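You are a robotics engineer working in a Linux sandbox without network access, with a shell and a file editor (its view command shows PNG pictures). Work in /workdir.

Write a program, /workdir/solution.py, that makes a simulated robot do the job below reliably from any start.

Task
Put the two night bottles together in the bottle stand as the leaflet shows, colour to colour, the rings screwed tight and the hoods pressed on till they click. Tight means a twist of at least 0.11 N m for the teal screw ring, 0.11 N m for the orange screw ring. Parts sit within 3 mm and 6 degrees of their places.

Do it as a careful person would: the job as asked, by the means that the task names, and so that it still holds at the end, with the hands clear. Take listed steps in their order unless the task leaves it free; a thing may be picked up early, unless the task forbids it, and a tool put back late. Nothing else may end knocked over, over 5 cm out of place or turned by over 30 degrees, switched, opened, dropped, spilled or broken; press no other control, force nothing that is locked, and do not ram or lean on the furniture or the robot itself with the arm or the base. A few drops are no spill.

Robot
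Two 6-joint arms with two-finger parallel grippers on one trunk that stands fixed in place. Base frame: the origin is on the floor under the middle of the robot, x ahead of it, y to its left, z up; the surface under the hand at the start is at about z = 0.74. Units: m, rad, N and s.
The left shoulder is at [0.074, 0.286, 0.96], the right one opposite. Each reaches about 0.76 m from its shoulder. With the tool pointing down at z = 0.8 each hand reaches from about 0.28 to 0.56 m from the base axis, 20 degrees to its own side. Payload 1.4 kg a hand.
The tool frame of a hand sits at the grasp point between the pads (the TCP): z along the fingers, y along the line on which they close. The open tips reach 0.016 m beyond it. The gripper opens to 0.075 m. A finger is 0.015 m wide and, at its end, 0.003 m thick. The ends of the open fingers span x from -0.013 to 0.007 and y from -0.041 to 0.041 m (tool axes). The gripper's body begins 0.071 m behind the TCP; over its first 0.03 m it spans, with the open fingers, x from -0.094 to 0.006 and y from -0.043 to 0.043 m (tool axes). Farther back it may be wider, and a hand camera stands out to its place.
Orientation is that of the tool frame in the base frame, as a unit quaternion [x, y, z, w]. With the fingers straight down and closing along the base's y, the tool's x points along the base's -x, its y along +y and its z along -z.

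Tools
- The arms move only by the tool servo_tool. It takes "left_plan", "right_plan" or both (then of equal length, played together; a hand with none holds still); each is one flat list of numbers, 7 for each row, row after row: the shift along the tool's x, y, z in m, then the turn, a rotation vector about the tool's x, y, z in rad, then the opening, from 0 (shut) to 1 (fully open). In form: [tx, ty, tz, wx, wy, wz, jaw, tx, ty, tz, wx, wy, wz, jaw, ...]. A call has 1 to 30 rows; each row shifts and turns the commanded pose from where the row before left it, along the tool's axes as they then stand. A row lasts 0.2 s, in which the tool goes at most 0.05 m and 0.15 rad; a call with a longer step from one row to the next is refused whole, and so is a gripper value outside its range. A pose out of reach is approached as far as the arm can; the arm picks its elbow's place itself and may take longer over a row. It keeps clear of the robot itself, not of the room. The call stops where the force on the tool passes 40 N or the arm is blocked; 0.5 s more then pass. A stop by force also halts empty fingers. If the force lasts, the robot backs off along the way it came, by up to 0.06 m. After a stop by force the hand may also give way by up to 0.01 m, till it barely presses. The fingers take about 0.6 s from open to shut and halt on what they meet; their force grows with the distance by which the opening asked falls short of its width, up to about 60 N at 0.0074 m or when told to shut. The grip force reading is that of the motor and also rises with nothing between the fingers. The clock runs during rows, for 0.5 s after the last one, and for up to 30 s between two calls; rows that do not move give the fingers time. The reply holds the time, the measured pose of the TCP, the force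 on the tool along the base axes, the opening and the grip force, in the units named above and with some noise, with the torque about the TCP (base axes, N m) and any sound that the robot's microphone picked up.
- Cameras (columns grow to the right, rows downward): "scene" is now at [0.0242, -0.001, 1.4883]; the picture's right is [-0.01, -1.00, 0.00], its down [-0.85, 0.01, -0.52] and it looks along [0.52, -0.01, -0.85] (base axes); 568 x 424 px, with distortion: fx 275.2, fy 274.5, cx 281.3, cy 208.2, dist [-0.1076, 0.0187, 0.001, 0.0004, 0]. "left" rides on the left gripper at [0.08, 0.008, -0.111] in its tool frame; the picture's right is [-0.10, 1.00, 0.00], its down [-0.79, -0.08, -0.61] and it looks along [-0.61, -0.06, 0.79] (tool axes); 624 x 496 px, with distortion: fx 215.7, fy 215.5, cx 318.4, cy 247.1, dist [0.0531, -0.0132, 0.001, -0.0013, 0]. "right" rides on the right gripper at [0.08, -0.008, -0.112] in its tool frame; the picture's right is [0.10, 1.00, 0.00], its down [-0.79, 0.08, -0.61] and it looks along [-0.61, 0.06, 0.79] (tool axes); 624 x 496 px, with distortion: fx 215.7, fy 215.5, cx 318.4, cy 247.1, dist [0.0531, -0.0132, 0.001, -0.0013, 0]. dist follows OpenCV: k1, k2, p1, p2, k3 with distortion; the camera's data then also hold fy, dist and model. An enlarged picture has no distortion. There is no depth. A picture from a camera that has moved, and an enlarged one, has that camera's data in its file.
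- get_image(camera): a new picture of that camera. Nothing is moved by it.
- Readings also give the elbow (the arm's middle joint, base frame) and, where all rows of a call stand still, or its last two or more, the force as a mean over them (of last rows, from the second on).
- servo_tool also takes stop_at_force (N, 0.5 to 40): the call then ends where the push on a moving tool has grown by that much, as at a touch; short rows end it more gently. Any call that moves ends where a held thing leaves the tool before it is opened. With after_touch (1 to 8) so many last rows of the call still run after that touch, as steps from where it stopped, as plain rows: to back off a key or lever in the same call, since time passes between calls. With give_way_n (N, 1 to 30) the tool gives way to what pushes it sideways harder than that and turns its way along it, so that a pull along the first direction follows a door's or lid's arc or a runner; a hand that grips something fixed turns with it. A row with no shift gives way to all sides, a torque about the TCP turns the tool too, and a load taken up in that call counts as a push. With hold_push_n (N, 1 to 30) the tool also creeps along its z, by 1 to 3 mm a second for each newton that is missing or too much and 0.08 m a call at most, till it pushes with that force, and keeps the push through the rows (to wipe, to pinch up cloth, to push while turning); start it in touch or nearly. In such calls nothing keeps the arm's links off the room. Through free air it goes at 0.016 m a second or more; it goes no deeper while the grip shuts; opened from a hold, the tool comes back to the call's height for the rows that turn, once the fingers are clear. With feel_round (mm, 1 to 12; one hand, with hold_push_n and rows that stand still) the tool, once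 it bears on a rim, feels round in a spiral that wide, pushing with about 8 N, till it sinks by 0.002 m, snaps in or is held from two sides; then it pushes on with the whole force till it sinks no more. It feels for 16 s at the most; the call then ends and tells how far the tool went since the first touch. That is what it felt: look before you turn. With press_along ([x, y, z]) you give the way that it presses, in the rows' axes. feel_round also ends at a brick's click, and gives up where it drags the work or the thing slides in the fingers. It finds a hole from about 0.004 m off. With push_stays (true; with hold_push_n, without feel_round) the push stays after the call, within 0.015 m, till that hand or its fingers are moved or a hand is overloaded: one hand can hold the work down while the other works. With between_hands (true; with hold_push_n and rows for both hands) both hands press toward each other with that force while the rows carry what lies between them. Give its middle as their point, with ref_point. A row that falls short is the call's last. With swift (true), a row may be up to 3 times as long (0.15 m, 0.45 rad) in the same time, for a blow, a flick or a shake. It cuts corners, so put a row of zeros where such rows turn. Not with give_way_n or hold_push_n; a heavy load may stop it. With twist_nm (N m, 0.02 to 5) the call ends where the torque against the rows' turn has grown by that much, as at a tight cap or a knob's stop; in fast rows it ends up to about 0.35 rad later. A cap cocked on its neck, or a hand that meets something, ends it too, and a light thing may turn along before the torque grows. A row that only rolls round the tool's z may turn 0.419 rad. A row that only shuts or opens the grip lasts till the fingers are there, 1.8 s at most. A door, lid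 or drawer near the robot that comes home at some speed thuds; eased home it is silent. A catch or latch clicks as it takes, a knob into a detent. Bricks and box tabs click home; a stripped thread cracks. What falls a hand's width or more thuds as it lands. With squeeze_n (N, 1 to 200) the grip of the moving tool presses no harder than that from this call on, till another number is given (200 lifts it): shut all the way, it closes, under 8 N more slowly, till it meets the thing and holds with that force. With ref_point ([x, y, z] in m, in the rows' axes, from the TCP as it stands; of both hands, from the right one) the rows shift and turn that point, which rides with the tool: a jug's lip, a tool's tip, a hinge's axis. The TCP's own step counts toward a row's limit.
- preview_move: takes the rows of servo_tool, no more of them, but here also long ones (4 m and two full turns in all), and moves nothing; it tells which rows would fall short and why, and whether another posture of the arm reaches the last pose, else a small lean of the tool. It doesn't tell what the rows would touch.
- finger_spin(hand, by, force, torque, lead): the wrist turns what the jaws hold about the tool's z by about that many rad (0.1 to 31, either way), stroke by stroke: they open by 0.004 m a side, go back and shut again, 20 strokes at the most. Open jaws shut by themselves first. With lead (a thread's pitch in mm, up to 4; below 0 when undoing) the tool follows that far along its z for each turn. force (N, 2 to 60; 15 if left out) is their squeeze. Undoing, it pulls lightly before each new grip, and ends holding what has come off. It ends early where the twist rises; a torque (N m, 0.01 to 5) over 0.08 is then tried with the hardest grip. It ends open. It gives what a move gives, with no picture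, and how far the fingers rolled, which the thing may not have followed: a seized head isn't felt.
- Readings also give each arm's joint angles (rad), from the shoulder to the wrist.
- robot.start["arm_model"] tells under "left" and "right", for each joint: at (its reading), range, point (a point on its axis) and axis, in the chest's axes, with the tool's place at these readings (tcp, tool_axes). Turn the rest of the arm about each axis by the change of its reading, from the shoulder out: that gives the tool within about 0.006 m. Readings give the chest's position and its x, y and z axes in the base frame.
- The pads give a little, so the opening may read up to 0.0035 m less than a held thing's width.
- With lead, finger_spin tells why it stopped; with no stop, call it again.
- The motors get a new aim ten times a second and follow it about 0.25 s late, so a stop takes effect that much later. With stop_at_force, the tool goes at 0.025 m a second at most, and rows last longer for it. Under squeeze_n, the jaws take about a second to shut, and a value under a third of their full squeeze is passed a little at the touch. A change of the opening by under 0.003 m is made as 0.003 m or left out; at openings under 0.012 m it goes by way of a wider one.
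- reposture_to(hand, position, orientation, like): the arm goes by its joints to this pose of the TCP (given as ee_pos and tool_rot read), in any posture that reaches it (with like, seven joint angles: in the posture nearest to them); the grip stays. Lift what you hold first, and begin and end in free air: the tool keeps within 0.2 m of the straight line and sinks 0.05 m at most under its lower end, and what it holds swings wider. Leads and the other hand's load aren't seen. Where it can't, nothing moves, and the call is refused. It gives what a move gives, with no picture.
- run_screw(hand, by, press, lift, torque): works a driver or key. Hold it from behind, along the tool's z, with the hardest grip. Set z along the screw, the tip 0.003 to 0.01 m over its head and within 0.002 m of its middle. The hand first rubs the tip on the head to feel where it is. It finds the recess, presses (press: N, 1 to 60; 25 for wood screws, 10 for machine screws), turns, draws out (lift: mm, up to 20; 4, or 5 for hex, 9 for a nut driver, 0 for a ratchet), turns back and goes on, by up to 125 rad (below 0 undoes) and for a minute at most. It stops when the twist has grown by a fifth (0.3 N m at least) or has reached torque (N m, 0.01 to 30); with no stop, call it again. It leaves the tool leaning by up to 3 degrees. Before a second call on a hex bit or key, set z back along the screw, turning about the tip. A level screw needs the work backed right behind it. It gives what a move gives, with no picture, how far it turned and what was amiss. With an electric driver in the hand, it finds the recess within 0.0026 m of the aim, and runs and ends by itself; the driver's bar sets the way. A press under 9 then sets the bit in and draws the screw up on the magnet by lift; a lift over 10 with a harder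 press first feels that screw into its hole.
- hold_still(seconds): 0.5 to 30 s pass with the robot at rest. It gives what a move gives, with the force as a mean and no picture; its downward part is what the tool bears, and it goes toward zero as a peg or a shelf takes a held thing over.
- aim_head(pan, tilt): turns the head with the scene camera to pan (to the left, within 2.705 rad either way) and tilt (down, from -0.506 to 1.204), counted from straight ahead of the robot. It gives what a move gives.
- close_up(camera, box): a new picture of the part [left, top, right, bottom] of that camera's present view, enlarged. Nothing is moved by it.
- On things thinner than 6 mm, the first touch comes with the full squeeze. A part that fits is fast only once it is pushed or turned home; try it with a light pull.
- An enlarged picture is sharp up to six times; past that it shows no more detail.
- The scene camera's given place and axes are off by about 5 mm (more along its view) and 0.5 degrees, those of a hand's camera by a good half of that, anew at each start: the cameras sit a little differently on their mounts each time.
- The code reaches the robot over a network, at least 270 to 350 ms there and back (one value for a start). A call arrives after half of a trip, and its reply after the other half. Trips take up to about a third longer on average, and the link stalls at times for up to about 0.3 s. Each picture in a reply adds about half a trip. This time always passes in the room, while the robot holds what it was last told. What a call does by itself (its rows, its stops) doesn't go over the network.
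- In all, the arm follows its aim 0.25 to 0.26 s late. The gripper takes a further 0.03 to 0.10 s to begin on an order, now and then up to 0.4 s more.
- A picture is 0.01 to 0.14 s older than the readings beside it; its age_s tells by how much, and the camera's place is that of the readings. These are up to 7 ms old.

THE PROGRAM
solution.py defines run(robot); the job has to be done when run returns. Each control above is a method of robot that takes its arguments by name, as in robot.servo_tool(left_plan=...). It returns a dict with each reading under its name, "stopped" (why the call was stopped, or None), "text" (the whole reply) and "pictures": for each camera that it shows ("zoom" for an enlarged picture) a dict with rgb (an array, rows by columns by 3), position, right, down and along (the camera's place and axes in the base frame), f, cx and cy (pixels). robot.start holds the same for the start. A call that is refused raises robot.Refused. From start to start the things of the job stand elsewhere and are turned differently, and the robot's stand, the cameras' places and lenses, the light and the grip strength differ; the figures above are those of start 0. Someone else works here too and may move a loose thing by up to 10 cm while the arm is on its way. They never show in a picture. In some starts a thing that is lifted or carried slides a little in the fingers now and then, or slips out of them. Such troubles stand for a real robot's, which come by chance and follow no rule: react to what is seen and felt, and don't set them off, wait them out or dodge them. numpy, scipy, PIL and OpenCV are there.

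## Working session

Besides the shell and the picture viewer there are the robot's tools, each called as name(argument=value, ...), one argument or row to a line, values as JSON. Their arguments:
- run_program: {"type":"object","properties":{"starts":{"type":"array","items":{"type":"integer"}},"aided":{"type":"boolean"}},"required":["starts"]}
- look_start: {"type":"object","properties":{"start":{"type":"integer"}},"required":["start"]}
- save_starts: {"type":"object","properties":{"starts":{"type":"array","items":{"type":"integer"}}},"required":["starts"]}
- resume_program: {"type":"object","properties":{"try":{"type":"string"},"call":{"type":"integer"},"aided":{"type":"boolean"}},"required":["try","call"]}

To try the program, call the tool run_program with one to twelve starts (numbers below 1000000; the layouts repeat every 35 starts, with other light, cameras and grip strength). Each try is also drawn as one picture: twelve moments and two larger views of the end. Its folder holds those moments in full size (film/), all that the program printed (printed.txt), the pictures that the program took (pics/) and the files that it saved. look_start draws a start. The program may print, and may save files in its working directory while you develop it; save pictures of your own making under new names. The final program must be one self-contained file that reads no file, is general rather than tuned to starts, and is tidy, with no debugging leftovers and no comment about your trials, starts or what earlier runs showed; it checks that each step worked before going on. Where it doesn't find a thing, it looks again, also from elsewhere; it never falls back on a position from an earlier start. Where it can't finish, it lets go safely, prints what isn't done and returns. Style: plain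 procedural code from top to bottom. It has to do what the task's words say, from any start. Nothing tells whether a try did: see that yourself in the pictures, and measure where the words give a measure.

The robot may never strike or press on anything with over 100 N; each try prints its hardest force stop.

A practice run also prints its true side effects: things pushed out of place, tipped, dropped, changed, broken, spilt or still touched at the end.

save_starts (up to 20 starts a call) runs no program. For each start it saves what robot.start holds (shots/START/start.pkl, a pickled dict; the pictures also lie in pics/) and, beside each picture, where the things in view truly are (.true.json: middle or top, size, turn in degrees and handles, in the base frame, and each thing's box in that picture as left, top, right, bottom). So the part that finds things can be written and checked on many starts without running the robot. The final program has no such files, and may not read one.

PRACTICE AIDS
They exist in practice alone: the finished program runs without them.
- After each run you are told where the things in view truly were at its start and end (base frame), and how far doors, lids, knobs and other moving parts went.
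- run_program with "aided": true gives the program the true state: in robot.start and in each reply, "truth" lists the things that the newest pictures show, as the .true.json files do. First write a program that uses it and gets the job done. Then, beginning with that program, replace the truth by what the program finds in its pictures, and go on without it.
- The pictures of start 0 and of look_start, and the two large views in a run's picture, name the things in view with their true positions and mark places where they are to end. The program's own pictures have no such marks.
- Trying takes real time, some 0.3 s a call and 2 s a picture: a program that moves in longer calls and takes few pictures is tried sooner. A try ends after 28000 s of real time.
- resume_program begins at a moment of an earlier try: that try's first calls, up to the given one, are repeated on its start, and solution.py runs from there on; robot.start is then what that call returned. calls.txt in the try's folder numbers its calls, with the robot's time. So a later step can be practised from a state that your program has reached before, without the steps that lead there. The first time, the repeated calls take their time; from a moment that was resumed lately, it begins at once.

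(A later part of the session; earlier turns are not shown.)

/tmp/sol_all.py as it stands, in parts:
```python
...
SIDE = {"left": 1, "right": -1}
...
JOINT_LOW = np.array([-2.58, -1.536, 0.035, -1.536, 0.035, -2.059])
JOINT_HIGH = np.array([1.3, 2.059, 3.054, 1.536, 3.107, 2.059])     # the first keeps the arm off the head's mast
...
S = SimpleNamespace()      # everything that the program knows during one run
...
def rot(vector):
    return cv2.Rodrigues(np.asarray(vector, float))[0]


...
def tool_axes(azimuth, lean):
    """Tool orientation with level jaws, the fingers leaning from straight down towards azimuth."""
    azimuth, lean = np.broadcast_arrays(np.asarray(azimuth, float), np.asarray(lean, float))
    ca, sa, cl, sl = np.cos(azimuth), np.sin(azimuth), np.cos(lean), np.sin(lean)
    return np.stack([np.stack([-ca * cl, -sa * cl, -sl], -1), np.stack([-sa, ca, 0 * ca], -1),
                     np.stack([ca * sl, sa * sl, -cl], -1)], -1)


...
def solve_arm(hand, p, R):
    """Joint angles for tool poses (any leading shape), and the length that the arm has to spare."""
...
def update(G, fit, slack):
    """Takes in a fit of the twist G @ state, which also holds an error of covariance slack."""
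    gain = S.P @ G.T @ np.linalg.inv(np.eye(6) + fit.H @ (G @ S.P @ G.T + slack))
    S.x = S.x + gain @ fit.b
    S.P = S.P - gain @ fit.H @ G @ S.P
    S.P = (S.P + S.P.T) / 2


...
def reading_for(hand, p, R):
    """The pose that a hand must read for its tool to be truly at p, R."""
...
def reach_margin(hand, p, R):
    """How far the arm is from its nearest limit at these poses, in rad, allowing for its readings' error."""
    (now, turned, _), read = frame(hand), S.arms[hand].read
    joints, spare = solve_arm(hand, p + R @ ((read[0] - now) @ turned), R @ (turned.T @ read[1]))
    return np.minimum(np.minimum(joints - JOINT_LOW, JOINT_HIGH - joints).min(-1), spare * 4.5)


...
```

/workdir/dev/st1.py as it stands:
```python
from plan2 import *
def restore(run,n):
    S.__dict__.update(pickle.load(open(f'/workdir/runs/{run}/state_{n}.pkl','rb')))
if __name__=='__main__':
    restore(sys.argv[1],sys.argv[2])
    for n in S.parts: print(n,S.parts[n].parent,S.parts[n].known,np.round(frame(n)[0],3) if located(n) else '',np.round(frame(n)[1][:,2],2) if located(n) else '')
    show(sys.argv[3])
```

```bash
cd /workdir; cat > dev/leftt.py <<'E'
import re,glob
for f in sorted(glob.glob('/workdir/runs/*/texts.txt')):
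    B=open(f).read().split('\n\n')
    for i,b in enumerate(B):
        if 'left the tool' in b:
            h='left' if '(left hand)' in b else 'right'
            print('==',f)
            for c in B[i-1:i+3]:
                L=c.split('\n')
                print('  ',L[0][:150],'|',' '.join(l for l in L if l.startswith((h+'_opening',h+'_gripper_force','heard'))))
E
python dev/leftt.py; grep -n "" runs/036_start129/log.txt | sed -n '/#33[0-9]/,/#400/p' | cut -c1-260 | head -80
```

```text
== /workdir/runs/022_start6/texts.txt
   #222 servo_tool {'right_plan': (5, [0.0003, 0.001, 0.0017, -0.0017, -0.0004, 0.0019], 0.7146666666666667)} | right_opening: 0.0533 right_gripper_force: 0.0
   #223 servo_tool {'right_plan': (6, [0.0, 0.0, 0.0, 0.0, 0.0, 0.0], 0.0), 'squeeze_n': 7} | right_opening: 0.0272 right_gripper_force: 8.6
   #224 servo_tool {'right_plan': (10, [-0.0544, -0.0017, -0.0989, 0.0, 0.0, 0.0], 0.0)} | right_opening: 0.0243 right_gripper_force: 8.9
   #225 servo_tool {'right_plan': (17, [0.1466, 0.3076, -0.1149, -0.3428, -0.0057, -0.6091], 0.0)} | right_opening: 0.0243 right_gripper_force: 8.4
== /workdir/runs/024_start1/texts.txt
   #407 servo_tool {'left_plan': (5, [0.001, 0.0007, 0.002, 0.0008, -0.0023, 0.0006], 1.0)} | left_opening: 0.075 left_gripper_force: 0.0
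   #408 servo_tool {'left_plan': (5, [0.0, 0.0, 0.0, 0.0, 0.0, 0.0], 0.0), 'squeeze_n': 40} | left_opening: 0.0281 left_gripper_force: 28.1
   #409 servo_tool {'left_plan': (3, [0.0, 0.0, 0.0, 0.0, 0.0, 0.0], 0.5613333333333334)} | left_opening: 0.0416 left_gripper_force: 0.0
   #410 servo_tool {'left_plan': (6, [-0.0, 0.0004, -0.04, 0.0, 0.0, 0.0], 0.5613333333333334)} | left_opening: 0.0416 left_gripper_force: 0.2
== /workdir/runs/024_start1/texts.txt
   #439 servo_tool {'left_plan': (4, [0.0011, -0.0003, 0.001, 0.0032, -0.0042, -0.0038], 1.0)} | left_opening: 0.0748 left_gripper_force: 0.2
   #440 servo_tool {'left_plan': (5, [0.0, 0.0, 0.0, 0.0, 0.0, 0.0], 0.0), 'squeeze_n': 40} | left_opening: 0.0378 left_gripper_force: 27.1
   #441 servo_tool {'left_plan': (3, [0.0, 0.0, 0.0, 0.0, 0.0, 0.0], 0.6906666666666667)} | left_opening: 0.0524 left_gripper_force: 0.2
   #442 servo_tool {'left_plan': (6, [-0.0002, -0.0005, -0.04, 0.0, 0.0, 0.0], 0.6906666666666667)} | left_opening: 0.0522 left_gripper_force: 0.1
== /workdir/runs/024_start1/texts.txt
   #458 servo_tool {'left_plan': (4, [0.0004, -0.0003, 0.0014, 0.0018, 0.0005, -0.0074], 1.0)} | left_opening: 0.075 left_gripper_force: 0.0
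   #459 servo_tool {'left_plan': (5, [0.0, 0.0, 0.0, 0.0, 0.0, 0.0], 0.0), 'squeeze_n': 40} | left_opening: 0.0368 left_gripper_force: 35.0
   #460 servo_tool {'left_plan': (3, [0.0, 0.0, 0.0, 0.0, 0.0, 0.0], 0.6773333333333333)} | left_opening: 0.051 left_gripper_force: 0.2
   #461 servo_tool {'left_plan': (6, [-0.0001, -0.0009, -0.04, 0.0, 0.0, 0.0], 0.6773333333333333)} | left_opening: 0.0508 left_gripper_force: 0.1
== /workdir/runs/024_start1/texts.txt
   #564 servo_tool {'left_plan': (5, [0.0018, 0.0007, 0.0031, -0.0036, 0.0004, 0.0035], 1.0)} | left_opening: 0.0745 left_gripper_force: 0.0
   #565 servo_tool {'left_plan': (5, [0.0, 0.0, 0.0, 0.0, 0.0, 0.0], 0.0), 'squeeze_n': 40} | left_opening: 0.0276 left_gripper_force: 35.8
   #566 servo_tool {'left_plan': (3, [0.0, 0.0, 0.0, 0.0, 0.0, 0.0], 0.5546666666666666)} | left_opening: 0.0421 left_gripper_force: 0.1
   #567 servo_tool {'left_plan': (6, [-0.0068, -0.0001, -0.0394, 0.0, 0.0, 0.0], 0.5546666666666666)} | left_opening: 0.0421 left_gripper_force: 0.0
== /workdir/runs/024_start1/texts.txt
   #637 servo_tool {'left_plan': (10, [0.0, 0.0, 0.0, 0.0, 0.0, 0.0], 0.0), 'hold_push_n': 16, 'press_along': [0.1923370310566308, -0.0032736487078727323 | left_opening: 0.0472 left_gripper_force: 30.3
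   #638 servo_tool {'left_plan': (28, [0.0073, 0.0141, -0.001, 0.4611, 0.0319, 2.5803], 0.0), 'twist_nm': 0.15, 'hold_push_n': 16, 'press_along': [0.1736 | left_opening: 0.028 left_gripper_force: 26.7
   #639 servo_tool {'left_plan': (3, [0.0, 0.0, 0.0, 0.0, 0.0, 0.0], 1.0)} | left_opening: 0.075 left_gripper_force: 0.1
   #640 servo_tool {'left_plan': (5, [-0.0013, -0.0001, -0.0079, 0.0, 0.0, 0.0], 1.0)} | left_opening: 0.075 left_gripper_force: 0.0
== /workdir/runs/024_start4/texts.txt
   #276 servo_tool {'left_plan': (5, [0.0026, -0.0002, 0.0025, 0.0019, -0.0031, 0.001], 0.7146666666666667)} | left_opening: 0.0536 left_gripper_force: 0.1
   #277 servo_tool {'left_plan': (6, [0.0, 0.0, 0.0, 0.0, 0.0, 0.0], 0.0), 'squeeze_n': 7} | left_opening: 0.0293 left_gripper_force: 2.6
   #278 servo_tool {'left_plan': (10, [-0.0806, 0.0, -0.0795, 0.0, 0.0, 0.0], 0.0)} | left_opening: 0.0268 left_gripper_force: 5.2
   #279 reposture_to {'hand': 'left', 'position': [0.65, 0.01, 0.8829], 'like': [0.475, 1.192, 0.0, 0.522, 0.63, 1.663, 0.089], 'orientation': [0.1580349 | left_opening: 0.0268 left_gripper_force: 5.4
== /workdir/runs/027_start17/texts.txt
   #456 servo_tool {'right_plan': (6, [0.0, 0.0, 0.0, 0.0, 0.0, 0.0], 0.0), 'squeeze_n': 15} | right_opening: 0.0541 right_gripper_force: 10.5
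   #457 servo_tool {'right_plan': (10, [-0.0517, -0.0056, -0.1059, 0.0, 0.0, 0.0], 0.0)} | right_opening: 0.0343 right_gripper_force: 0.1
   #458 servo_tool {'left_plan': (3, [0.0, 0.0, 0.0, 0.0, 0.0, 0.0], 1.0)} | right_opening: 0.0132 right_gripper_force: 0.1
   #459 servo_tool {'right_plan': (6, [0.0, 0.0, 0.0, 0.0, 0.0, 0.0], 0.0)} | right_opening: 0.0 right_gripper_force: 26.9
== /workdir/runs/027_start3/texts.txt
   #469 servo_tool {'right_plan': (6, [0.0, 0.0, 0.0, 0.0, 0.0, 0.0], 0.0), 'squeeze_n': 15} | right_opening: 0.0542 right_gripper_force: 12.1
   #470 servo_tool {'right_plan': (10, [-0.0199, -0.0013, -0.1164, 0.0, 0.0, 0.0], 0.0)} | right_opening: 0.0372 right_gripper_force: 0.1
   #471 servo_tool {'left_plan': (3, [0.0, 0.0, 0.0, 0.0, 0.0, 0.0], 1.0)} | right_opening: 0.0161 right_gripper_force: 0.0
   #472 servo_tool {'right_plan': (6, [0.0, 0.0, 0.0, 0.0, 0.0, 0.0], 0.0)} | right_opening: 0.0 right_gripper_force: 31.2
== /workdir/runs/027_start3/texts.txt
   #498 servo_tool {'right_plan': (6, [0.0, 0.0, 0.0, 0.0, 0.0, 0.0], 0.0), 'squeeze_n': 15} | right_opening: 0.054 right_gripper_force: 14.5
   #499 servo_tool {'right_plan': (10, [-0.0202, -0.0011, -0.1166, 0.0, 0.0, 0.0], 0.0)} | right_opening: 0.0365 right_gripper_force: 0.0
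   #500 servo_tool {'left_plan': (3, [0.0, 0.0, 0.0, 0.0, 0.0, 0.0], 1.0)} | right_opening: 0.0156 right_gripper_force: 0.0
   #501 servo_tool {'right_plan': (6, [0.0, 0.0, 0.0, 0.0, 0.0, 0.0], 0.0)} | right_opening: 0.0 right_gripper_force: 44.6
== /workdir/runs/027_start5/texts.txt
   #315 servo_tool {'left_plan': (10, [-0.0222, -0.0039, -0.1159, 0.0, 0.0, 0.0], 0.0)} | left_opening: 0.0488 left_gripper_force: 16.0
   #316 servo_tool {'left_plan': (21, [-0.1277, -0.3831, -0.0107, 0.2115, 0.044, 1.0187], 0.0)} | left_opening: 0.0281 left_gripper_force: 0.1 heard: thud
   #317 servo_tool {'left_plan': (6, [0.0, 0.0, 0.0, 0.0, 0.0, 0.0], 0.0)} | left_opening: 0.0 left_gripper_force: 32.2
   #318 servo_tool {'left_plan': (3, [0.0, 0.0, 0.0, 0.0, 0.0, 0.0], 0.18666666666666668)} | left_opening: 0.014 left_gripper_force: 0.1
== /workdir/runs/034_start126/texts.txt
   #149 servo_tool {'left_plan': (10, [-0.0199, 0.0017, -0.1166, 0.0, 0.0, 0.0], 0.0)} | left_opening: 0.021 left_gripper_force: 13.4
   #150 servo_tool {'left_plan': (18, [-0.0451, -0.3302, -0.0076, 0.1875, -0.0153, 1.0349], 0.0)} | left_opening: 0.0 left_gripper_force: 43.2 heard: thud
   #151 servo_tool {'left_plan': (6, [0.0, 0.0, 0.0, 0.0, 0.0, 0.0], 0.0)} | left_opening: 0.0 left_gripper_force: 43.1
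   #152 servo_tool {'left_plan': (3, [0.0, 0.0, 0.0, 0.0, 0.0, 0.0], 0.18666666666666668)} | left_opening: 0.014 left_gripper_force: 0.2
== /workdir/runs/036_start129/texts.txt
   #367 servo_tool {'left_plan': (7, [0.0037, 0.0007, 0.0096, -0.0005, 0.0005, 0.0001], 0.0)} | left_opening: 0.0488 left_gripper_force: 16.1
   #368 servo_tool {'left_plan': (7, [0.0025, 0.0004, 0.0076, 0.0006, -0.0014, 0.0016], 0.0)} | left_opening: 0.0285 left_gripper_force: 0.0
   #369 servo_tool {'left_plan': (6, [0.0, 0.0, 0.0, 0.0, 0.0, 0.0], 0.0)} | left_opening: 0.0095 left_gripper_force: 16.8
   #370 servo_tool {'left_plan': (6, [-0.0133, -0.0023, -0.0377, 0.0, 0.0, 0.0], 0.0)} | left_opening: 0.0095 left_gripper_force: 16.6
== /workdir/runs/036_start147/texts.txt
   #175 servo_tool {'left_plan': (6, [0.0, 0.0, 0.0, 0.0, 0.0, 0.0], 0.0), 'squeeze_n': 15} | left_opening: 0.0082 left_gripper_force: 27.5
   #176 servo_tool {'left_plan': (9, [-0.0228, 0.0068, -0.0322, 0.0, 0.0, 0.0], 0.0)} | left_opening: 0.0 left_gripper_force: 41.3
   #177 servo_tool {'left_plan': (6, [0.0, 0.0, 0.0, 0.0, 0.0, 0.0], 0.0)} | left_opening: 0.0 left_gripper_force: 40.9
   #178 servo_tool {'left_plan': (3, [0.0, 0.0, 0.0, 0.0, 0.0, 0.0], 0.18666666666666668)} | left_opening: 0.014 left_gripper_force: 0.0
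226:#330   jaws 44.6 F [-4.2, -2.5, -0.2] T [0.01, 0.03, 0.04] o 0.0447/0.1
227:#331   rise F [0.2, 0.3, -2.1] T [0.07, -0.01, 0.02] o 0.0447/0.1
228:#333  look True orange teat osoc:0.86/2 obot:0.68/4 otub:0.88/4 otea:0.73/0 | osoc:0.93/1 obot:0.84/2 otub:0.82/6 otea:0.62/0 x [1.1, -0.5, 101.3] [-0.5, 0.0] true [463, -108, 873] t0 est-true [-2.9, 3.0, -0.0]
229:#333 CHECKPOINT next teal ring t 649.2 cpu 49
230:#333 pick teal ring left ring lean 20 az 0 cost 1.0 open 72.3
231:#334  travel left [250.0, 500.0, 1000.0] miss [-3.1, 1.0, 2.0] F [-3.0, -2.6, -2.3] T [0.0, -0.05, -0.03] o 0.072/0.2
232:#335  travel right [250.0, -500.0, 1000.0] miss [-2.4, 3.9, -1.0] F [3.1, -3.0, 1.3] T [-0.03, -0.03, 0.0] o 0.0447/0.0
233:#336  travel left [507.5, 281.8, 875.3] miss [0.6, -0.2, 0.4] F [-5.4, -0.0, -0.2] T [-0.02, 0.07, -0.03] o 0.072/0.1
234:#337  check left trin:0.66/1 thoo:0.60/2 osle:0.20/4! tsle:0.44/9! missing []
235:#342   appr 0 True miss [-0.0, 0.0, 0.3] rot 0.4 F [-0.1, 0.2, 2.0] T [0.01, 0.06, -0.05] o 0.072/0.0
236:#343  look True teal ring trin:0.77/0 x  [0.2, 0.0] true [513, 283, 748] t0 est-true [-1.0, -2.4, 0.7]
237:#345   appr 22.0 True miss [-1.4, -0.9, -0.6] rot 0.4 F [-3.0, 0.2, 1.6] T [-0.02, 0.05, 0.0] o 0.072/0.1
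238:#346  look True teal ring trin:0.77/0 x  [0.2, 0.2] true [513, 283, 748] t0 est-true [-1.0, -2.2, 0.6]
239:#349   appr 8.0 True miss [0.9, -0.3, 0.5] rot 0.4 F [-4.1, 0.1, 1.1] T [-0.03, 0.04, 0.02] o 0.072/0.0
240:#350  look True teal ring trin:0.79/0 x  [0.2, 0.2] true [513, 283, 748] t0 est-true [-1.0, -2.2, 0.6]
241:#353   appr 0 True miss [-0.8, 0.1, 0.1] rot 0.1 F [-0.9, 0.0, 2.3] T [-0.03, 0.05, 0.03] o 0.072/0.1
242:#354   jaws 0 F [-1.6, -0.1, 2.5] T [0.01, 0.0, 0.09] o 0.0488/16.2
243:#355   rise F [1.4, 0.1, -2.0] T [-0.04, -0.03, 0.05] o 0.0488/15.8
244:#355 seat teal ring cost 0.7
245:#356  travel left [456.5, 8.3, 932.8] miss [-0.3, 0.1, 2.8] F [6.1, -4.5, 0.9] T [0.02, 0.05, -0.07] o 0.0488/15.7
246:#357  check left tbot:0.83/0 tsoc:0.62/2 obot:0.84/0 osoc:0.67/0 thoo:0.55/0 orin:0.70/0 ohoo:0.77/0 osle:0.26/0! tsle:0.40/0! ttea:0.69/2 otea:0.74/0 otub:0.55/0 missing []
247:#358  travel right [327.1, -216.5, 940.0] miss [-0.6, 3.0, 0.3] F [2.7, -0.9, 1.2] T [-0.03, 0.09, -0.07] o 0.0747/0.0
248:#359  check right obot:0.66/0 osoc:0.74/0 tbot:0.92/0 tsoc:0.79/0 otea:0.78/4 ttea:0.74/0 ttub:0.88/1 missing []
249:#359  watch True
250:#361  look True teal ring tsoc:0.91/6 tbot:0.67/4 ttub:0.99/0 ttea:0.76/2 trin:0.75/0 | tbot:0.76/0 ttub:0.91/0 ttea:0.67/0 trin:0.70/0 x [6.4, -0.1, 24.3] [-0.2, 0.1] true [459, 7, 914] t1 est-true [-1.9, 1.7, -0.5]
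251:#365   appr 49.0 True miss [0.1, 0.4, 0.7] rot 0.2 F [0.3, -0.2, -1.2] T [-0.03, 0.05, -0.06] o 0.0488/15.9
252:#368   TEXT stopped in row 7 (left hand): the held thing left the tool; the commanded pose is now the measured one
253:#368 PRINT the left hand stopped in row 7 (left hand): the held thing left the tool; the commanded pose is now the measured one
254:#368   unload from [457.8, 8.5, 895.8] F [-0.1, 0.2, 0.1] T [-0.01, 0.02, -0.02] o 0.0285/0.0
255:#368   unloaded [457.8, 8.5, 895.8] F [-0.1, 0.2, 0.1] T [-0.01, 0.02, -0.02] o 0.0285/0.0
256:#371 CHECKPOINT next teal ring t 735.5 cpu 53
257:#372  travel right [250.0, -500.0, 1000.0] miss [0.0, 2.6, -1.5] F [-3.0, 2.3, -2.0] T [0.0, -0.03, 0.05] o 0.0747/0.2
258:#374  travel left [250.0, 500.0, 1000.0] miss [-0.4, -1.4, -1.2] F [2.0, 1.9, 0.6] T [0.04, -0.02, 0.05] o 0.0095/16.4
259:#378  check scene tbot:0.40/0 tsoc:0.63/0 thoo:0.63/1 ttea:0.27/0! missing []
260:#378  check scene tbot:0.36/1 obot:0.71/0 orin:0.83/0 tsoc:0.67/0 osoc:0.71/0 ohoo:0.75/2 thoo:0.63/1 osle:0.31/0! ttea:0.24/0! otea:0.66/0 ttub:0.18/0! otub:0.77/0 missing []
261:#378  check scene tbot:0.39/1 obot:0.78/0 orin:0.76/0 tsoc:0.68/0 osoc:0.72/0 ohoo:0.71/0 osle:0.49/0 ttea:0.20/0! otea:0.66/0 otub:0.77/0 missing []
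262:#378  search scene missing []
263:#378 seat teal ring cost 0.7
264:#379  travel left [456.6, 8.0, 933.1] miss [3.2, -0.8, 1.7] F [6.3, -4.5, 1.5] T [0.0, 0.06, -0.02] o 0.0095/16.6
265:#380  check left tsoc:0.52/0 obot:0.81/1 osoc:0.63/0 thoo:0.52/0 orin:0.74/1 ohoo:0.72/0 ttea:0.28/0! ttub:0.40/0! otea:0.79/0 otub:0.48/1 tbot:0.30/0! missing []
266:#381  travel right [324.0, -216.5, 940.0] miss [2.7, 4.1, 1.4] F [2.3, -0.5, 1.0] T [-0.01, 0.12, -0.06] o 0.0747/0.0
267:#382  check right obot:0.71/0 osoc:0.71/0 tbot:0.37/4 tsoc:0.78/1 otea:0.77/2 ttea:0.24/0! missing []
268:#382  watch True
269:#384  look False teal ring tsoc:0.13/4! tbot:0.10/2! ttub:0.45/5! ttea:0.36/4 trin:0.07/1! | tbot:0.09/0! ttub:0.11/0! ttea:0.13/0! trin:0.09/0! x [6.4, -0.1, 24.3] [-0.2, 0.1] true [457, 7, 895] t24 est-true [-2.6, 2.0, 19.3]
270:#384 PRINT the teal ring does not show in the left hand
271:#384   unload from [452.6, 10.0, 930.9] F [3.4, -2.8, 0.2] T [0.04, 0.07, -0.04] o 0.0092/15.9
272:#384   unloaded [452.6, 10.0, 930.9] F [3.4, -2.8, 0.2] T [0.04, 0.07, -0.04] o 0.0092/15.9
273:#387 CHECKPOINT next teal ring t 772.7 cpu 58
274:#388  travel right [250.0, -500.0, 1000.0] miss [1.7, 2.3, -3.2] F [-1.8, 1.2, -0.9] T [0.03, -0.09, 0.02] o 0.0747/0.1
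275:#389  travel left [250.0, 500.0, 1000.0] miss [-0.1, -0.9, 0.5] F [-2.2, -2.8, -2.3] T [-0.01, 0.03, 0.03] o 0.0092/15.3
276:#393  check scene tbot:0.38/1 tsoc:0.66/0 thoo:0.63/0 ttea:0.24/0! ttub:0.03/0! missing []
277:#393  check scene tbot:0.34/1! obot:0.73/0 orin:0.82/0 tsoc:0.70/0 osoc:0.72/0 ohoo:0.75/2 thoo:0.64/0 osle:0.31/0! ttea:0.27/0! otea:0.74/0 ttub:0.14/0! otub:0.79/0 missing []
278:#393  check scene tbot:0.38/0 obot:0.71/0 orin:0.82/0 tsoc:0.67/0 osoc:0.71/0 ohoo:0.76/1 osle:0.43/0! ttea:0.26/0! otea:0.74/0 ttub:0.06/0! otub:0.74/1 missing []
279:#393  search scene missing []
280:#393 put_down teal ring
281:#394  travel left [417.7, 320.0, 883.0] miss [1.2, -0.7, -0.9] F [0.6, 0.0, 1.4] T [0.07, 0.07, -0.03] o 0.0092/14.8
282:#395  check left thoo:0.68/2 tbot:0.30/5! tsoc:0.70/0 osle:0.48/8 tsle:0.35/2! missing []
283:#396  look False teal ring trin:0.08/0! x [6.4, -0.1, 24.3] [-0.2, 0.1] true [419, 320, 848] t20 est-true [1.1, -0.3, 16.7]
284:#400   appr 12.0 False miss [-4.4, -0.6, -65.1] rot 1.3 F [-2.1, -0.2, 18.6] T [0.05, 0.26, -0.04] o 0.0092/14.6
```

```bash
cd /workdir; sed -n '/^#7[0-9] /,/^#104 /p' runs/036_start135/log.txt | cut -c1-260 | head -50; python - <<'E'
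B=open('/workdir/runs/036_start135/texts.txt').read().split('\n\n')
for b in B:
    L=b.split('\n')
    if L[0].startswith(('#81 ','#82 ','#83 ','#84 ','#85 ','#86 ','#87 ')):
        print(L[0][:250]); print('    ',' | '.join(l for l in L[1:] if not l.startswith(('left','chest','head'))) [:900])
E
```

```text
#71   appr 8.0 True miss [1.4, 0.9, 2.9] rot 0.2 F [4.9, 1.0, -0.0] T [0.03, 0.07, 0.05] o 0.075/0.0
#72  look True orange bottle obot:0.69/0 x  [-0.5, 0.5] true [516, -176, 790] t0 est-true [-7.6, 6.3, 0.4]
#75   appr 0 True miss [1.7, 0.6, 1.2] rot 0.7 F [0.1, -0.5, 1.0] T [0.01, 0.06, 0.02] o 0.075/0.0
#76   rise F [0.3, -0.2, -2.6] T [0.06, -0.03, 0.08] o 0.075/0.1
#79   appr 0 True miss [-0.6, 0.4, 1.6] rot 0.4 F [4.9, 1.0, -0.7] T [-0.04, 0.02, 0.0] o 0.075/0.0
#80   jaws 0 F [1.8, 0.5, -0.4] T [-0.07, -0.07, -0.03] o 0.0519/20.3
#81   rise F [2.3, -0.2, -1.8] T [-0.01, -0.02, -0.01] o 0.0519/20.7
#81 seat orange bottle cost 0.6
#85 PRINT the right hand does not get through
#86   unload from [540.5, -21.7, 923.5] F [3.7, 2.2, -0.9] T [0.01, 0.06, -0.03] o 0.0519/20.9
#86   unloaded [540.5, -21.7, 923.5] F [3.7, 2.2, -0.9] T [0.01, 0.06, -0.03] o 0.0519/20.9
#88 CHECKPOINT next orange bottle t 184.8 cpu 15
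#90  travel right [250.0, -500.0, 1000.0] miss [0.3, 1.6, 1.0] F [3.1, -2.6, 1.2] T [0.0, 0.02, 0.04] o 0.0519/20.2
#94  check scene otub:0.74/0 trin:0.73/0 tbot:0.92/0 osoc:0.69/0 tsoc:0.70/0 osle:0.75/1 tsle:0.85/1 thoo:0.61/6 missing []
#94  check scene ttub:0.78/0 otub:0.75/0 trin:0.71/0 ttea:0.85/0 tbot:0.93/0 orin:0.78/0 osoc:0.73/0 tsoc:0.72/0 osle:0.76/1 tsle:0.67/3 thoo:0.69/2 ohoo:0.81/1 otea:0.85/0 missing []
#94  check scene ttub:0.78/0 ttea:0.89/0 orin:0.81/0 osoc:0.73/0 tsoc:0.64/0 osle:0.72/0 tsle:0.89/3 ohoo:0.81/0 otea:0.88/0 missing []
#94  search scene missing []
#94 seat orange bottle cost 0.8
#95  travel right [501.4, -52.5, 890.9] miss [-11.2, -5.3, -1.2] F [-1.2, -0.3, 0.2] T [-0.03, 0.05, 0.03] o 0.0519/20.4
#96  check right tbot:0.67/4 tsoc:0.82/3 osle:0.75/6 osoc:0.63/1 tsle:0.78/4 ttea:0.82/20 ttub:0.85/3 orin:0.68/0 ohoo:0.59/0 missing []
#97  travel left [336.2, 238.7, 940.0] miss [0.7, -1.7, 2.4] F [2.8, 1.7, 0.6] T [0.03, 0.09, 0.03] o 0.0749/0.0
#98  check left trin:0.78/0 otub:0.83/0 thoo:0.53/2 tbot:0.61/4 tsoc:0.79/1 ttea:0.80/5 osle:0.73/0 osoc:0.84/1 tsle:0.83/0 ttub:0.75/4 orin:0.66/1 otea:0.66/1 ohoo:0.84/6 missing []
#98  watch True
#100  look True orange bottle osoc:0.90/0 obot:0.62/0 | osoc:0.85/2 obot:0.59/0 x [2.0, -0.3, 69.4] [0.3, 0.6] true [507, -52, 865] t4 est-true [-7.2, 4.4, -0.4]
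#100 PRINT the right arm is too short
#101   unload from [500.1, -49.2, 884.0] F [2.5, 1.3, -0.4] T [0.0, 0.02, 0.02] o 0.0519/19.9
#101   unloaded [500.1, -49.2, 884.0] F [2.5, 1.3, -0.4] T [0.0, 0.02, 0.02] o 0.0519/19.9
#103 CHECKPOINT next orange bottle t 217.2 cpu 19
#104  travel left [250.0, 500.0, 1000.0] miss [-1.2, 1.5, 0.9] F [-3.0, -2.7, -2.2] T [-0.03, -0.05, -0.01] o 0.0749/0.2
#81 servo_tool {'right_plan': (8, [-0.0006, -0.0041, -0.0732, 0.0, 0.0, 0.0], 0.0)}
     time_s: 164.8 | right_ee_pos: [0.5154, -0.1775, 0.8806] | right_tool_rot: [0.637, 0.77, -0.027, -0.013] | right_ft_force: [7.2, 0.2, 0.4] | right_mean force: [2.34, -0.25, -1.82] | right_ft_torque: [-0.01, -0.02, -0.01] | right_opening: 0.0519 | right_gripper_force: 20.7 | right_joint angles: [0.175, 0.935, 0.0, 0.859, 1.407, 1.587, 1.559] | right_elbow: [0.289, -0.2601, 1.1169] | right joints allow a turn about the tool's z of: [0.349, -0.349]
#82 servo_tool {'right_plan': (30, [-0.0245, -0.0331, -0.0439, -0.0745, -0.1212, -2.3147], 0.0)}
     time_s: 171.8 | right_ee_pos: [0.4952, -0.1322, 0.9364] | right_tool_rot: [-0.441, 0.896, -0.008, 0.048] | right_ft_force: [-1.3, 0.1, 1.2] | right_ft_torque: [-0.04, 0.04, -0.04] | right_opening: 0.0519 | right_gripper_force: 20.9 | right_joint angles: [0.417, 0.981, 0.0, 0.541, 1.524, 1.585, -0.497] | right_elbow: [0.279, -0.2028, 1.107] | right joints allow a turn about the tool's z of: [0.349, -1.571]
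#83 servo_tool {'right_plan': (21, [-0.0951, -0.0654, 0.0246, 0.0815, -0.0584, -1.5096], 0.0)}
     time_s: 176.8 | right_ee_pos: [0.5477, -0.029, 0.9184] | right_tool_rot: [0.934, -0.345, 0.06, -0.074] | right_ft_force: [2.5, 1.7, -1.2] | right_mean force: [2.62, 1.52, -1.22] | right_ft_torque: [-0.04, 0.09, -0.03] | right_opening: 0.0519 | right_gripper_force: 20.3 | right_joint angles: [0.586, 1.157, 0.0, 0.307, 1.487, 1.581, -1.85] | right_elbow: [0.2778, -0.155, 1.066] | right joints allow a turn about the tool's z of: [0.0, -0.175]
#84 reposture_to {'hand': 'right', 'position': [0.5477, -0.029, 0.9184], 'like': [0.586, 1.157, 0.0, 0.307, 1.487, 1.581, -1.85], 'orientation': [0.9337866541215156, -0.3449211945095534, 0.05998629469731363, -0.07398309679335348]}
     time_s: 177.9 | right_ee_pos: [0.5463, -0.0302, 0.9157] | right_tool_rot: [0.934, -0.345, 0.056, -0.069] | right_ft_force: [3.2, 2.2, -0.1] | right_ft_torque: [-0.03, 0.04, -0.04] | right_opening: 0.0519 | right_gripper_force: 20.6 | right_joint angles: [0.585, 1.157, 0.0, 0.316, 1.491, 1.581, -1.85] | right_elbow: [0.2778, -0.155, 1.066]
#85 servo_tool {'right_plan': (5, [0.0016, -0.0028, -0.004, 0.0105, 0.0068, -0.0129], 0.0)}
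     time_s: 179.8 | right_ee_pos: [0.5465, -0.0292, 0.9182] | right_tool_rot: [0.934, -0.344, 0.059, -0.072] | right_ft_force: [4.3, 2.1, -1.2] | right_mean force: [3.58, 1.87, -0.98] | right_ft_torque: [-0.01, 0.08, -0.03] | right_opening: 0.0519 | right_gripper_force: 20.2 | right_joint angles: [0.586, 1.141, 0.0, 0.339, 1.475, 1.581, -1.852] | right_elbow: [0.2768, -0.1561, 1.0699] | right joints allow a turn about the tool's z of: [0.0, -0.175]
#86 servo_tool {'left_plan': (3, [0.0, 0.0, 0.0, 0.0, 0.0, 0.0], 0.9066666666666667)}
     time_s: 181.3 | right_ee_pos: [0.5464, -0.0292, 0.9182] | right_tool_rot: [0.934, -0.344, 0.059, -0.072] | right_ft_force: [3.9, 1.6, -0.9] | right_mean force: [3.7, 2.23, -0.87] | right_ft_torque: [0.01, 0.06, -0.03] | right_opening: 0.0519 | right_gripper_force: 20.9 | right_joint angles: [0.586, 1.14, 0.0, 0.34, 1.475, 1.581, -1.852] | right_elbow: [0.2761, -0.156, 1.0702]
#87 servo_tool {'right_plan': (6, [0.0, 0.0, 0.0, 0.0, 0.0, 0.0], 0.0)}
     time_s: 183.4 | right_ee_pos: [0.5467, -0.0292, 0.9182] | right_tool_rot: [0.934, -0.344, 0.059, -0.072] | right_ft_force: [4.1, 1.9, -0.8] | right_mean force: [4.15, 2.31, -0.79] | right_ft_torque: [0.0, 0.1, -0.05] | right_opening: 0.0519 | right_gripper_force: 21.2 | right_joint angles: [0.586, 1.138, 0.0, 0.347, 1.47, 1.581, -1.852] | right_elbow: [0.2759, -0.156, 1.0711] | right joints allow a turn about the tool's z of: [0.0, -0.175]
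```

```bash
cd /workdir; sed -n '/^#55[0-9] /,/^#670 /p' runs/036_start133/log.txt | cut -c1-300 | head -130
```

```text
#550   bear -12 [356.7, 127.5, 846.2] F [-0.9, -0.5, 9.6] T [-0.1, -0.2, 0.14] o 0.0543/33.8
#551   unloaded [357.4, 127.5, 847.3] F [-2.0, 0.6, -0.0] T [-0.04, -0.06, 0.1] o 0.0543/33.9
#552   jaws 75.0 F [-3.6, 1.5, -0.2] T [0.01, -0.02, 0.02] o 0.075/0.0
#553   rise F [1.4, -0.9, -1.8] T [0.0, -0.04, 0.01] o 0.075/0.0
#555  look True orange ring osoc:0.90/2 obot:0.62/5 otea:0.37/1 orin:0.81/1 | osoc:0.90/0 obot:0.65/2 otea:0.41/2 orin:0.72/1 x [-0.0, 0.3, 89.6] [-0.1, 0.0] true [355, 133, 852] t0 est-true [-0.7, -4.2, -1.2]
#556   rise F [0.1, -0.0, -2.2] T [-0.03, -0.05, 0.0] o 0.075/0.1
#556 CHECKPOINT next teal hood t 1152.5 cpu 62
#556 pick teal hood left hood lean 0 az 100 cost 0.7 open 75.0
#557  travel right [250.0, -500.0, 1000.0] miss [-1.8, 2.3, -0.5] F [2.4, -2.0, 1.2] T [0.03, -0.05, 0.05] o 0.075/0.0
#560  travel left [558.2, 332.3, 874.1] miss [-18.9, -0.7, -1.6] F [-3.6, -0.6, -0.0] T [-0.03, -0.03, -0.03] o 0.075/0.0
#561  check left thoo:0.78/10 missing []
#561 PRINT the left arm is too short
#563 CHECKPOINT next teal hood t 1174.3 cpu 62
#564  travel left [250.0, 500.0, 1000.0] miss [-1.1, 0.6, -0.1] F [3.4, 2.0, 1.3] T [-0.03, -0.08, 0.04] o 0.075/0.0
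#568  check scene trin:0.69/3 tbot:0.79/1 orin:0.59/1 tsoc:0.66/6 obot:0.69/1 osoc:0.67/1 osle:0.87/2 tsle:0.80/1 thoo:0.84/2 ttea:0.63/3 otea:0.51/0 missing []
#568  check scene trin:0.66/1 tbot:0.73/0 orin:0.64/0 tsoc:0.67/7 obot:0.72/1 osoc:0.69/1 osle:0.89/3 tsle:0.77/1 ohoo:0.77/1 thoo:0.82/1 ttea:0.62/2 otea:0.59/0 missing []
#568  check scene tsle:0.60/0 ohoo:0.79/0 missing []
#568  search scene missing []
#568 pick orange hood right hood lean 28 az 20 cost 1.3 open 75.0
#569  travel right [521.4, -117.2, 875.2] miss [-1.9, 6.0, 5.4] F [-5.0, -1.8, -0.0] T [0.0, 0.06, 0.04] o 0.075/0.0
#570  check right ohoo:0.71/1 tsle:0.64/1 osle:0.63/1 thoo:0.80/1 missing []
#575   appr 0 True miss [-0.2, 0.6, -0.3] rot 0.3 F [-0.4, -0.1, 2.1] T [-0.04, 0.06, -0.04] o 0.075/0.0
#576  look True orange hood ohoo:0.66/0 x  [2.6, -7.0] true [532, -113, 767] t0 est-true [-7.9, -3.5, -1.2]
#580   appr 22.0 True miss [-0.0, -0.2, 0.0] rot 0.1 F [2.2, 1.1, 0.2] T [-0.02, 0.06, -0.05] o 0.075/0.1
#581  look True orange hood ohoo:0.51/1 x  [1.9, -5.3] true [532, -113, 767] t0 est-true [-7.4, -3.3, -1.1]
#584   appr 8.0 True miss [0.8, 0.9, 1.2] rot 0.3 F [-3.9, -1.5, 1.6] T [0.05, -0.06, 0.0] o 0.075/0.1
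#585  look True orange hood ohoo:0.47/1 x  [1.7, -4.6] true [532, -113, 767] t0 est-true [-7.2, -3.2, -1.4]
#588   appr 0 True miss [1.8, 1.0, 0.5] rot 0.8 F [-0.3, 0.0, 2.2] T [0.01, 0.04, 0.05] o 0.075/0.0
#589   rise F [0.8, 0.4, -3.0] T [0.02, -0.06, 0.04] o 0.075/0.1
#592   appr 0 True miss [0.5, -0.7, -0.4] rot 0.2 F [0.0, -0.4, 2.4] T [-0.01, 0.08, 0.06] o 0.075/0.0
#593   jaws 0 F [-0.3, -0.3, 1.6] T [-0.01, 0.1, 0.01] o 0.0513/12.1
#594   rise F [0.5, -0.2, -2.6] T [0.03, -0.03, 0.05] o 0.0513/11.8
#594 seat orange hood cost 0.7
#595  travel right [351.7, 124.8, 937.8] miss [-2.8, 5.0, 5.9] F [0.2, 0.6, 1.3] T [-0.08, 0.03, -0.02] o 0.0513/11.9
#596  check right trin:0.68/1 orin:0.66/0 obot:0.69/0 osoc:0.76/2 osle:0.75/4 tsle:0.70/4 ttea:0.47/4 missing []
#597  travel left [356.8, 450.7, 940.0] miss [3.6, -0.8, -1.7] F [0.2, -0.6, 1.7] T [0.01, 0.1, 0.01] o 0.075/0.2
#598  check left thoo:0.65/1 orin:0.44/0! obot:0.93/4 osoc:0.81/2 trin:0.64/2 tbot:0.86/1 tsoc:0.86/3 osle:0.86/0 tsle:0.94/1 otea:0.91/0 ttea:0.62/0 missing []
#598  watch True
#600  look True orange hood osoc:0.95/7 obot:0.59/4 otea:0.56/0 orin:0.75/8 ohoo:0.82/0 | orin:0.64/2 ohoo:0.65/1 x [10.1, -0.1, 29.8] [-0.1, 3.9] true [358, 124, 927] t6 est-true [-0.2, -2.7, -0.9]
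#601   appr 49.0 True miss [-0.4, 1.9, 4.2] rot 1.4 F [4.4, 6.2, 0.8] T [-0.09, 0.03, 0.0] o 0.0513/12.6
#605   appr 27.0 True miss [-0.3, 0.8, 0.5] rot 0.1 F [-0.8, -1.2, 0.0] T [-0.09, -0.02, -0.02] o 0.0554/20.5
#607  look True orange hood osoc:0.94/6 obot:0.60/4 orin:0.85/4 ohoo:0.74/0 | orin:0.67/0 ohoo:0.64/0 x [10.4, -0.1, 29.8] [-0.1, 4.7] true [356, 132, 901] t1 est-true [-0.2, -3.0, -0.3]
#610   appr 16.0 True miss [0.7, -0.4, 0.3] rot 0.4 F [2.6, 4.0, 0.8] T [-0.08, 0.01, -0.01] o 0.0554/20.5
#615   appr 0 True miss [1.1, -0.4, 0.0] rot 0.5 F [-0.2, 0.1, 2.3] T [-0.07, -0.01, -0.01] o 0.0554/21.5
#617  look True orange hood osoc:0.90/2 obot:0.65/4 orin:0.95/3 ohoo:0.81/3 | obot:0.73/0 orin:0.87/0 ohoo:0.56/0 x [11.0, -0.1, 29.7] [-0.1, 4.8] true [355, 133, 876] t0 est-true [-0.8, -3.2, -1.4]
#618   jaws 0 F [0.7, 1.4, 4.2] T [-0.21, 0.11, 0.0] o 0.055/45.5
#619   bear 5 [350.8, 124.6, 877.5] F [-1.2, -1.9, 8.3] T [-0.16, 0.09, 0.0] o 0.055/46.4
#620   bear 5 [350.2, 124.1, 876.4] F [0.8, 1.2, 11.7] T [-0.11, 0.08, -0.01] o 0.055/46.2
#621   bear 5 [349.9, 123.2, 874.8] F [-1.6, -1.9, 15.4] T [-0.01, 0.04, 0.0] o 0.055/46.0
#622   TEXT heard: snap
#622   bear 5 [347.7, 122.1, 872.3] F [-1.2, -1.8, 19.5] T [-0.09, 0.04, 0.06] o 0.055/44.8
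#622   pressed [347.7, 122.1, 872.3] F [-1.2, -1.8, 19.5] T [-0.09, 0.04, 0.06] o 0.055/44.8 1
#622   unload from [347.7, 122.1, 872.3] F [-1.2, -1.8, 19.5] T [-0.09, 0.04, 0.06] o 0.055/44.8
#623   bear -18 [350.2, 125.5, 877.2] F [-0.4, -0.3, 5.3] T [-0.08, 0.01, -0.02] o 0.055/46.3
#624   bear -2 [350.4, 125.4, 877.2] F [-0.4, -0.7, 5.4] T [-0.14, 0.1, 0.05] o 0.055/45.7
#625   unloaded [350.7, 125.3, 877.6] F [-2.5, -3.9, 2.0] T [-0.04, 0.0, -0.02] o 0.055/45.5
#626   jaws 69.0 F [-1.2, -1.6, -0.5] T [-0.01, 0.0, 0.01] o 0.0691/0.1
#627   rise F [0.5, 0.4, -2.4] T [0.05, -0.06, 0.01] o 0.0691/0.2
#629  look True orange hood osoc:0.92/1 obot:0.61/3 orin:0.53/0 ohoo:0.64/1 | obot:0.48/7 orin:0.15/1! ohoo:0.45/0 x [-0.2, -3.2, 93.1] [-0.9, -0.3] true [356, 134, 874] t0 est-true [-1.2, -6.9, -1.1]
#629 PRINT the orange hood sits askew
#631 CHECKPOINT next teal hood t 1307.4 cpu 72
#632  travel left [250.0, 500.0, 1000.0] miss [-0.5, -1.3, 1.4] F [1.2, 1.9, 0.0] T [-0.01, -0.01, -0.07] o 0.075/0.1
#634  travel right [250.0, -500.0, 1000.0] miss [1.5, -1.3, -1.9] F [-2.9, 2.8, -2.0] T [0.04, 0.02, -0.01] o 0.0691/0.1
#638  check scene trin:0.63/1 ohoo:0.77/10 tbot:0.78/0 orin:0.72/0 tsoc:0.67/5 obot:0.71/2 osoc:0.70/3 osle:0.85/2 tsle:0.79/0 thoo:0.58/6 ttea:0.65/2 missing []
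#638  check scene trin:0.67/1 ohoo:0.80/5 tbot:0.76/0 orin:0.69/0 tsoc:0.65/6 obot:0.71/0 osoc:0.72/3 osle:0.86/2 tsle:0.79/1 thoo:0.65/5 ttea:0.64/2 missing []
#638  check scene tsle:0.62/0 missing []
#638  search scene missing []
#638 pick orange hood left hood lean 10 az 330 cost 0.4 open 75.0
#639  travel left [353.5, 129.5, 926.9] miss [2.4, -2.1, -1.0] F [0.0, 0.5, 1.3] T [-0.04, 0.06, -0.05] o 0.075/0.1
#640  check left ohoo:0.78/0 orin:0.67/0 trin:0.81/0 obot:0.84/1 tbot:0.79/1 osoc:0.71/1 tsoc:0.79/2 osle:0.67/1 tsle:0.74/0 thoo:0.58/0 ttea:0.53/3 missing []
#641   appr 0 True miss [0.3, 1.6, -0.5] rot 0.5 F [-0.4, 0.2, 1.8] T [0.02, 0.05, -0.01] o 0.075/0.1
#642  look True orange hood ohoo:0.60/0 x [0.8, -0.1, 95.9] [-3.4, -5.2] true [356, 134, 874] t0 est-true [-2.7, -2.5, 1.6]
#644   appr 22.0 True miss [-1.8, 0.8, 0.1] rot 0.4 F [4.0, -2.2, 0.3] T [0.04, 0.01, -0.01] o 0.075/0.1
#645  look True orange hood ohoo:0.60/0 x [1.1, -0.5, 93.3] [-3.9, -5.9] true [356, 134, 874] t0 est-true [-2.7, -2.6, -1.0]
#649   appr 8.0 True miss [0.4, -0.3, 0.4] rot 0.2 F [0.0, -0.1, 1.4] T [0.06, 0.05, 0.02] o 0.075/0.1
#650  look True orange hood ohoo:0.54/0 x [1.1, -0.6, 93.2] [-4.0, -6.0] true [356, 134, 874] t0 est-true [-2.8, -2.6, -1.2]
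#653   appr 0 True miss [-0.4, 1.0, 0.2] rot 0.2 F [0.6, 0.2, 1.8] T [0.05, 0.06, 0.04] o 0.075/0.1
#654   jaws 0 F [0.3, -0.2, 0.4] T [-0.02, 0.02, 0.05] o 0.0559/11.6
#655   rise F [0.2, 0.3, -2.9] T [-0.02, -0.04, 0.0] o 0.0557/16.8
#655 seat orange hood cost 0.2
#656  travel left [354.4, 130.5, 937.5] miss [0.7, 0.7, -1.3] F [-3.9, 2.2, -2.3] T [0.0, -0.04, -0.08] o 0.0557/16.6
#657  check left orin:0.40/1! trin:0.80/0 obot:0.49/8 tbot:0.79/2 osoc:0.40/0! tsoc:0.81/1 thoo:0.58/7 otea:0.30/0! ttea:0.60/2 missing []
#658  travel right [307.7, -127.9, 940.0] miss [0.4, 4.7, 6.8] F [2.0, 0.3, 0.2] T [-0.05, 0.06, -0.07] o 0.075/0.2
#659  check right trin:0.60/0 tbot:0.89/0 tsoc:0.82/4 orin:0.25/0! tsle:0.86/0 obot:0.23/0! osoc:0.87/3 osle:0.78/1 thoo:0.78/2 ttea:0.69/0 otea:0.45/0 missing []
#659  watch True
#661  look True orange hood osoc:0.89/0 obot:0.21/9! otea:0.19/0! orin:0.32/3! ohoo:0.52/1 | otea:0.10/0! orin:0.25/5! ohoo:0.48/1 x [6.6, 0.0, 30.4] [0.1, 9.7] true [358, 130, 936] t8 est-true [-2.6, -3.4, -0.5]
#665   appr 49.0 True miss [-0.6, -0.1, -0.6] rot 0.2 F [0.8, -1.2, 0.8] T [0.03, 0.05, 0.0] o 0.0554/16.5
#668   appr 27.0 True miss [-1.1, -0.3, 0.8] rot 0.1 F [-0.2, -0.2, 1.2] T [0.06, 0.07, 0.03] o 0.0554/16.8
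#670  look True orange hood osoc:0.92/0 obot:0.49/4 orin:0.39/0! ohoo:0.52/1 | orin:0.40/7! ohoo:0.48/1 x [6.1, 0.0, 30.7] [0.3, 9.1] true [354, 135, 903] t1 est-true [-0.9, -0.8, -1.0]
```

```bash
cd /workdir; cat dev/load.py | head -40; cat dev/st2.py; cat > dev/reach1.py <<'E'
import sys;sys.path.insert(0,'/workdir/dev')
from load import *
def new_margin(hand,p,R):
    error=S.x[S.block[hand]]
    R=R@rot(-error[12:15])
    joints,spare=solve_arm(hand,p-R@error[9:12]-error[15:],R)
    joints=joints-error[:6]
    return np.minimum(np.minimum(joints - JOINT_LOW, JOINT_HIGH - joints).min(-1), spare * 4.5)
def exact(hand,p,R):
    joints,spare=solve_arm(hand,*reading_for(hand,p,R))
    return np.minimum(np.minimum(joints - JOINT_LOW, JOINT_HIGH - joints).min(-1), spare * 4.5)
rng=np.random.default_rng(0)
for run,n,hand in (('036_start135',88,'right'),('036_start133',556,'left'),('036_start129',333,'left'),('036_start129',333,'right')):
    S.__dict__.update(pickle.load(open(f'/workdir/runs/{run}/state_{n}.pkl','rb')))
    print(run,np.round(S.x[S.block[hand]],3),np.round(S.x[S.block[hand+' posture']],3))
    E=[]
    while len(E)<300:
        p=np.array([rng.uniform(.3,.65),rng.uniform(-.1,.45)*SIDE[hand],rng.uniform(.76,.93)]);R=tool_axes(rng.uniform(0,6.28),rng.uniform(0,0.8))
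        e=exact(hand,p,R)
        if 0<e<0.15: E.append((reach_margin(hand,p,R)-e,new_margin(hand,p,R)-e))
    E=np.array(E);print(' old rms %.3f max %.3f  new rms %.3f max %.3f'%(E[:,0].std(),np.abs(E[:,0]).max(),E[:,1].std(),np.abs(E[:,1]).max()))
E
python dev/reach1.py
```

```text
import glob,pickle,json,sys,time,os
exec(compile(''.join(open(f).read() for f in sorted(glob.glob('/workdir/src/*.py'))),'/tmp/sol_all.py','exec'))
open('/tmp/sol_all.py','w').write(''.join(open(f).read() for f in sorted(glob.glob('/workdir/src/*.py'))))
np.set_printoptions(precision=4,suppress=True,linewidth=170)
cv2.setNumThreads(1)
def truth_parts(T,sx=.056,sy=.006):
    out={};cnt={}
    for t in T:
        k=t['name'].split()[-1];c=np.array([*t['centre'][:2],.74])
        if k=='stand':
            a=np.radians(t['yaw']);u=np.array([np.cos(a),np.sin(a),0]);w=np.array([-u[1],u[0],0])
            out['orange socket']=c+u*sx+w*sy;out['teal socket']=c-u*sx+w*sy
        elif k in PROFILES and not t['tilt']:
            col=t['name'].split()[0]
            if col not in COLOURS: col=COLOURS[cnt.get(k,0)];cnt[k]=cnt.get(k,0)+1
            out[f'{col} {k}']=c
    return out
def draw(view,fits,sc=1,gam=1):
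    im=cv2.resize((255*(view.rgb[...,::-1]/255)**gam).astype(np.uint8),None,fx=sc,fy=sc,interpolation=cv2.INTER_CUBIC)
    for n,f in fits.items():
        col=(0,255,0) if getattr(f,'good',True) else (0,0,255)
        for u in (f.uv+.5)*sc-.5:
            if np.all(abs(u)<5000): cv2.circle(im,(int(u[0]*16),int(u[1]*16)),9,col,-1,cv2.LINE_AA,4)
        u=f.uv.max(0)*sc;cv2.putText(im,'%.2f %d'%(f.quality,getattr(f,'surprise',0)),(int(np.clip(u[0]-30,0,im.shape[1]-70)),int(np.clip(u[1]+10,12,im.shape[0]-3))),0,.42,(0,255,255),1)
    return im
from st1 import *
restore(sys.argv[1],sys.argv[2]);n=sys.argv[3]
t=time.process_time()
try:
    p,stops=plan_pick(n)
    print(p.hand,p.grip,'lean',round(np.degrees(GRIPS[p.grip][3][p.index[0]])),'az',p.index[1]*10,'cost %.1f'%p.cost,'open',p.opening,'stops',stops and len(stops))
    if stops:
        pose=frame(n)[:2];picks=rate_picks(n,pose,[p.grip])
        r=[(q.cost,np.round(s.pose()[0],3),round(np.degrees(np.arccos(s.pose()[1][2,2]))),s.cost) for s in stops for q in [plan_move(n,picks,s)] if q]
        for x in sorted(r,key=lambda x:x[0])[:5]: print(x)
except Setback as e: print(e)
print('cpu',time.process_time()-t)
036_start135 [ 0.006 -0.015 -0.001 -0.016 -0.008  0.008  0.    -0.001 -0.002  0.001 -0.     0.002 -0.004 -0.01   0.002 -0.008  0.001 -0.002] [-0.  0. -0.  0. -0. -0.]
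 old rms 0.040 max 0.132  new rms 0.000 max 0.001
036_start133 [ 0.016 -0.019 -0.004 -0.045  0.008 -0.011  0.002 -0.001  0.004  0.     0.001  0.002 -0.005 -0.006 -0.    -0.013 -0.001 -0.004] [-0.    -0.     0.     0.002 -0.002 -0.001]
 old rms 0.076 max 0.231  new rms 0.001 max 0.004
036_start129 [ 0.008 -0.003  0.005 -0.002  0.03  -0.055 -0.001  0.002  0.001 -0.001 -0.001  0.002 -0.007 -0.005  0.01  -0.002 -0.002 -0.001] [ 0.001 -0.     0.001  0.009 -0.004  0.002]
 old rms 0.034 max 0.148  new rms 0.001 max 0.005
036_start129 [-0.003  0.001  0.006  0.014 -0.001  0.05   0.002  0.004  0.003 -0.001  0.     0.     0.002  0.001  0.008  0.002  0.001  0.   ] [-0.002 -0.    -0.002 -0.01  -0.002  0.   ]
 old rms 0.025 max 0.173  new rms 0.002 max 0.010
```

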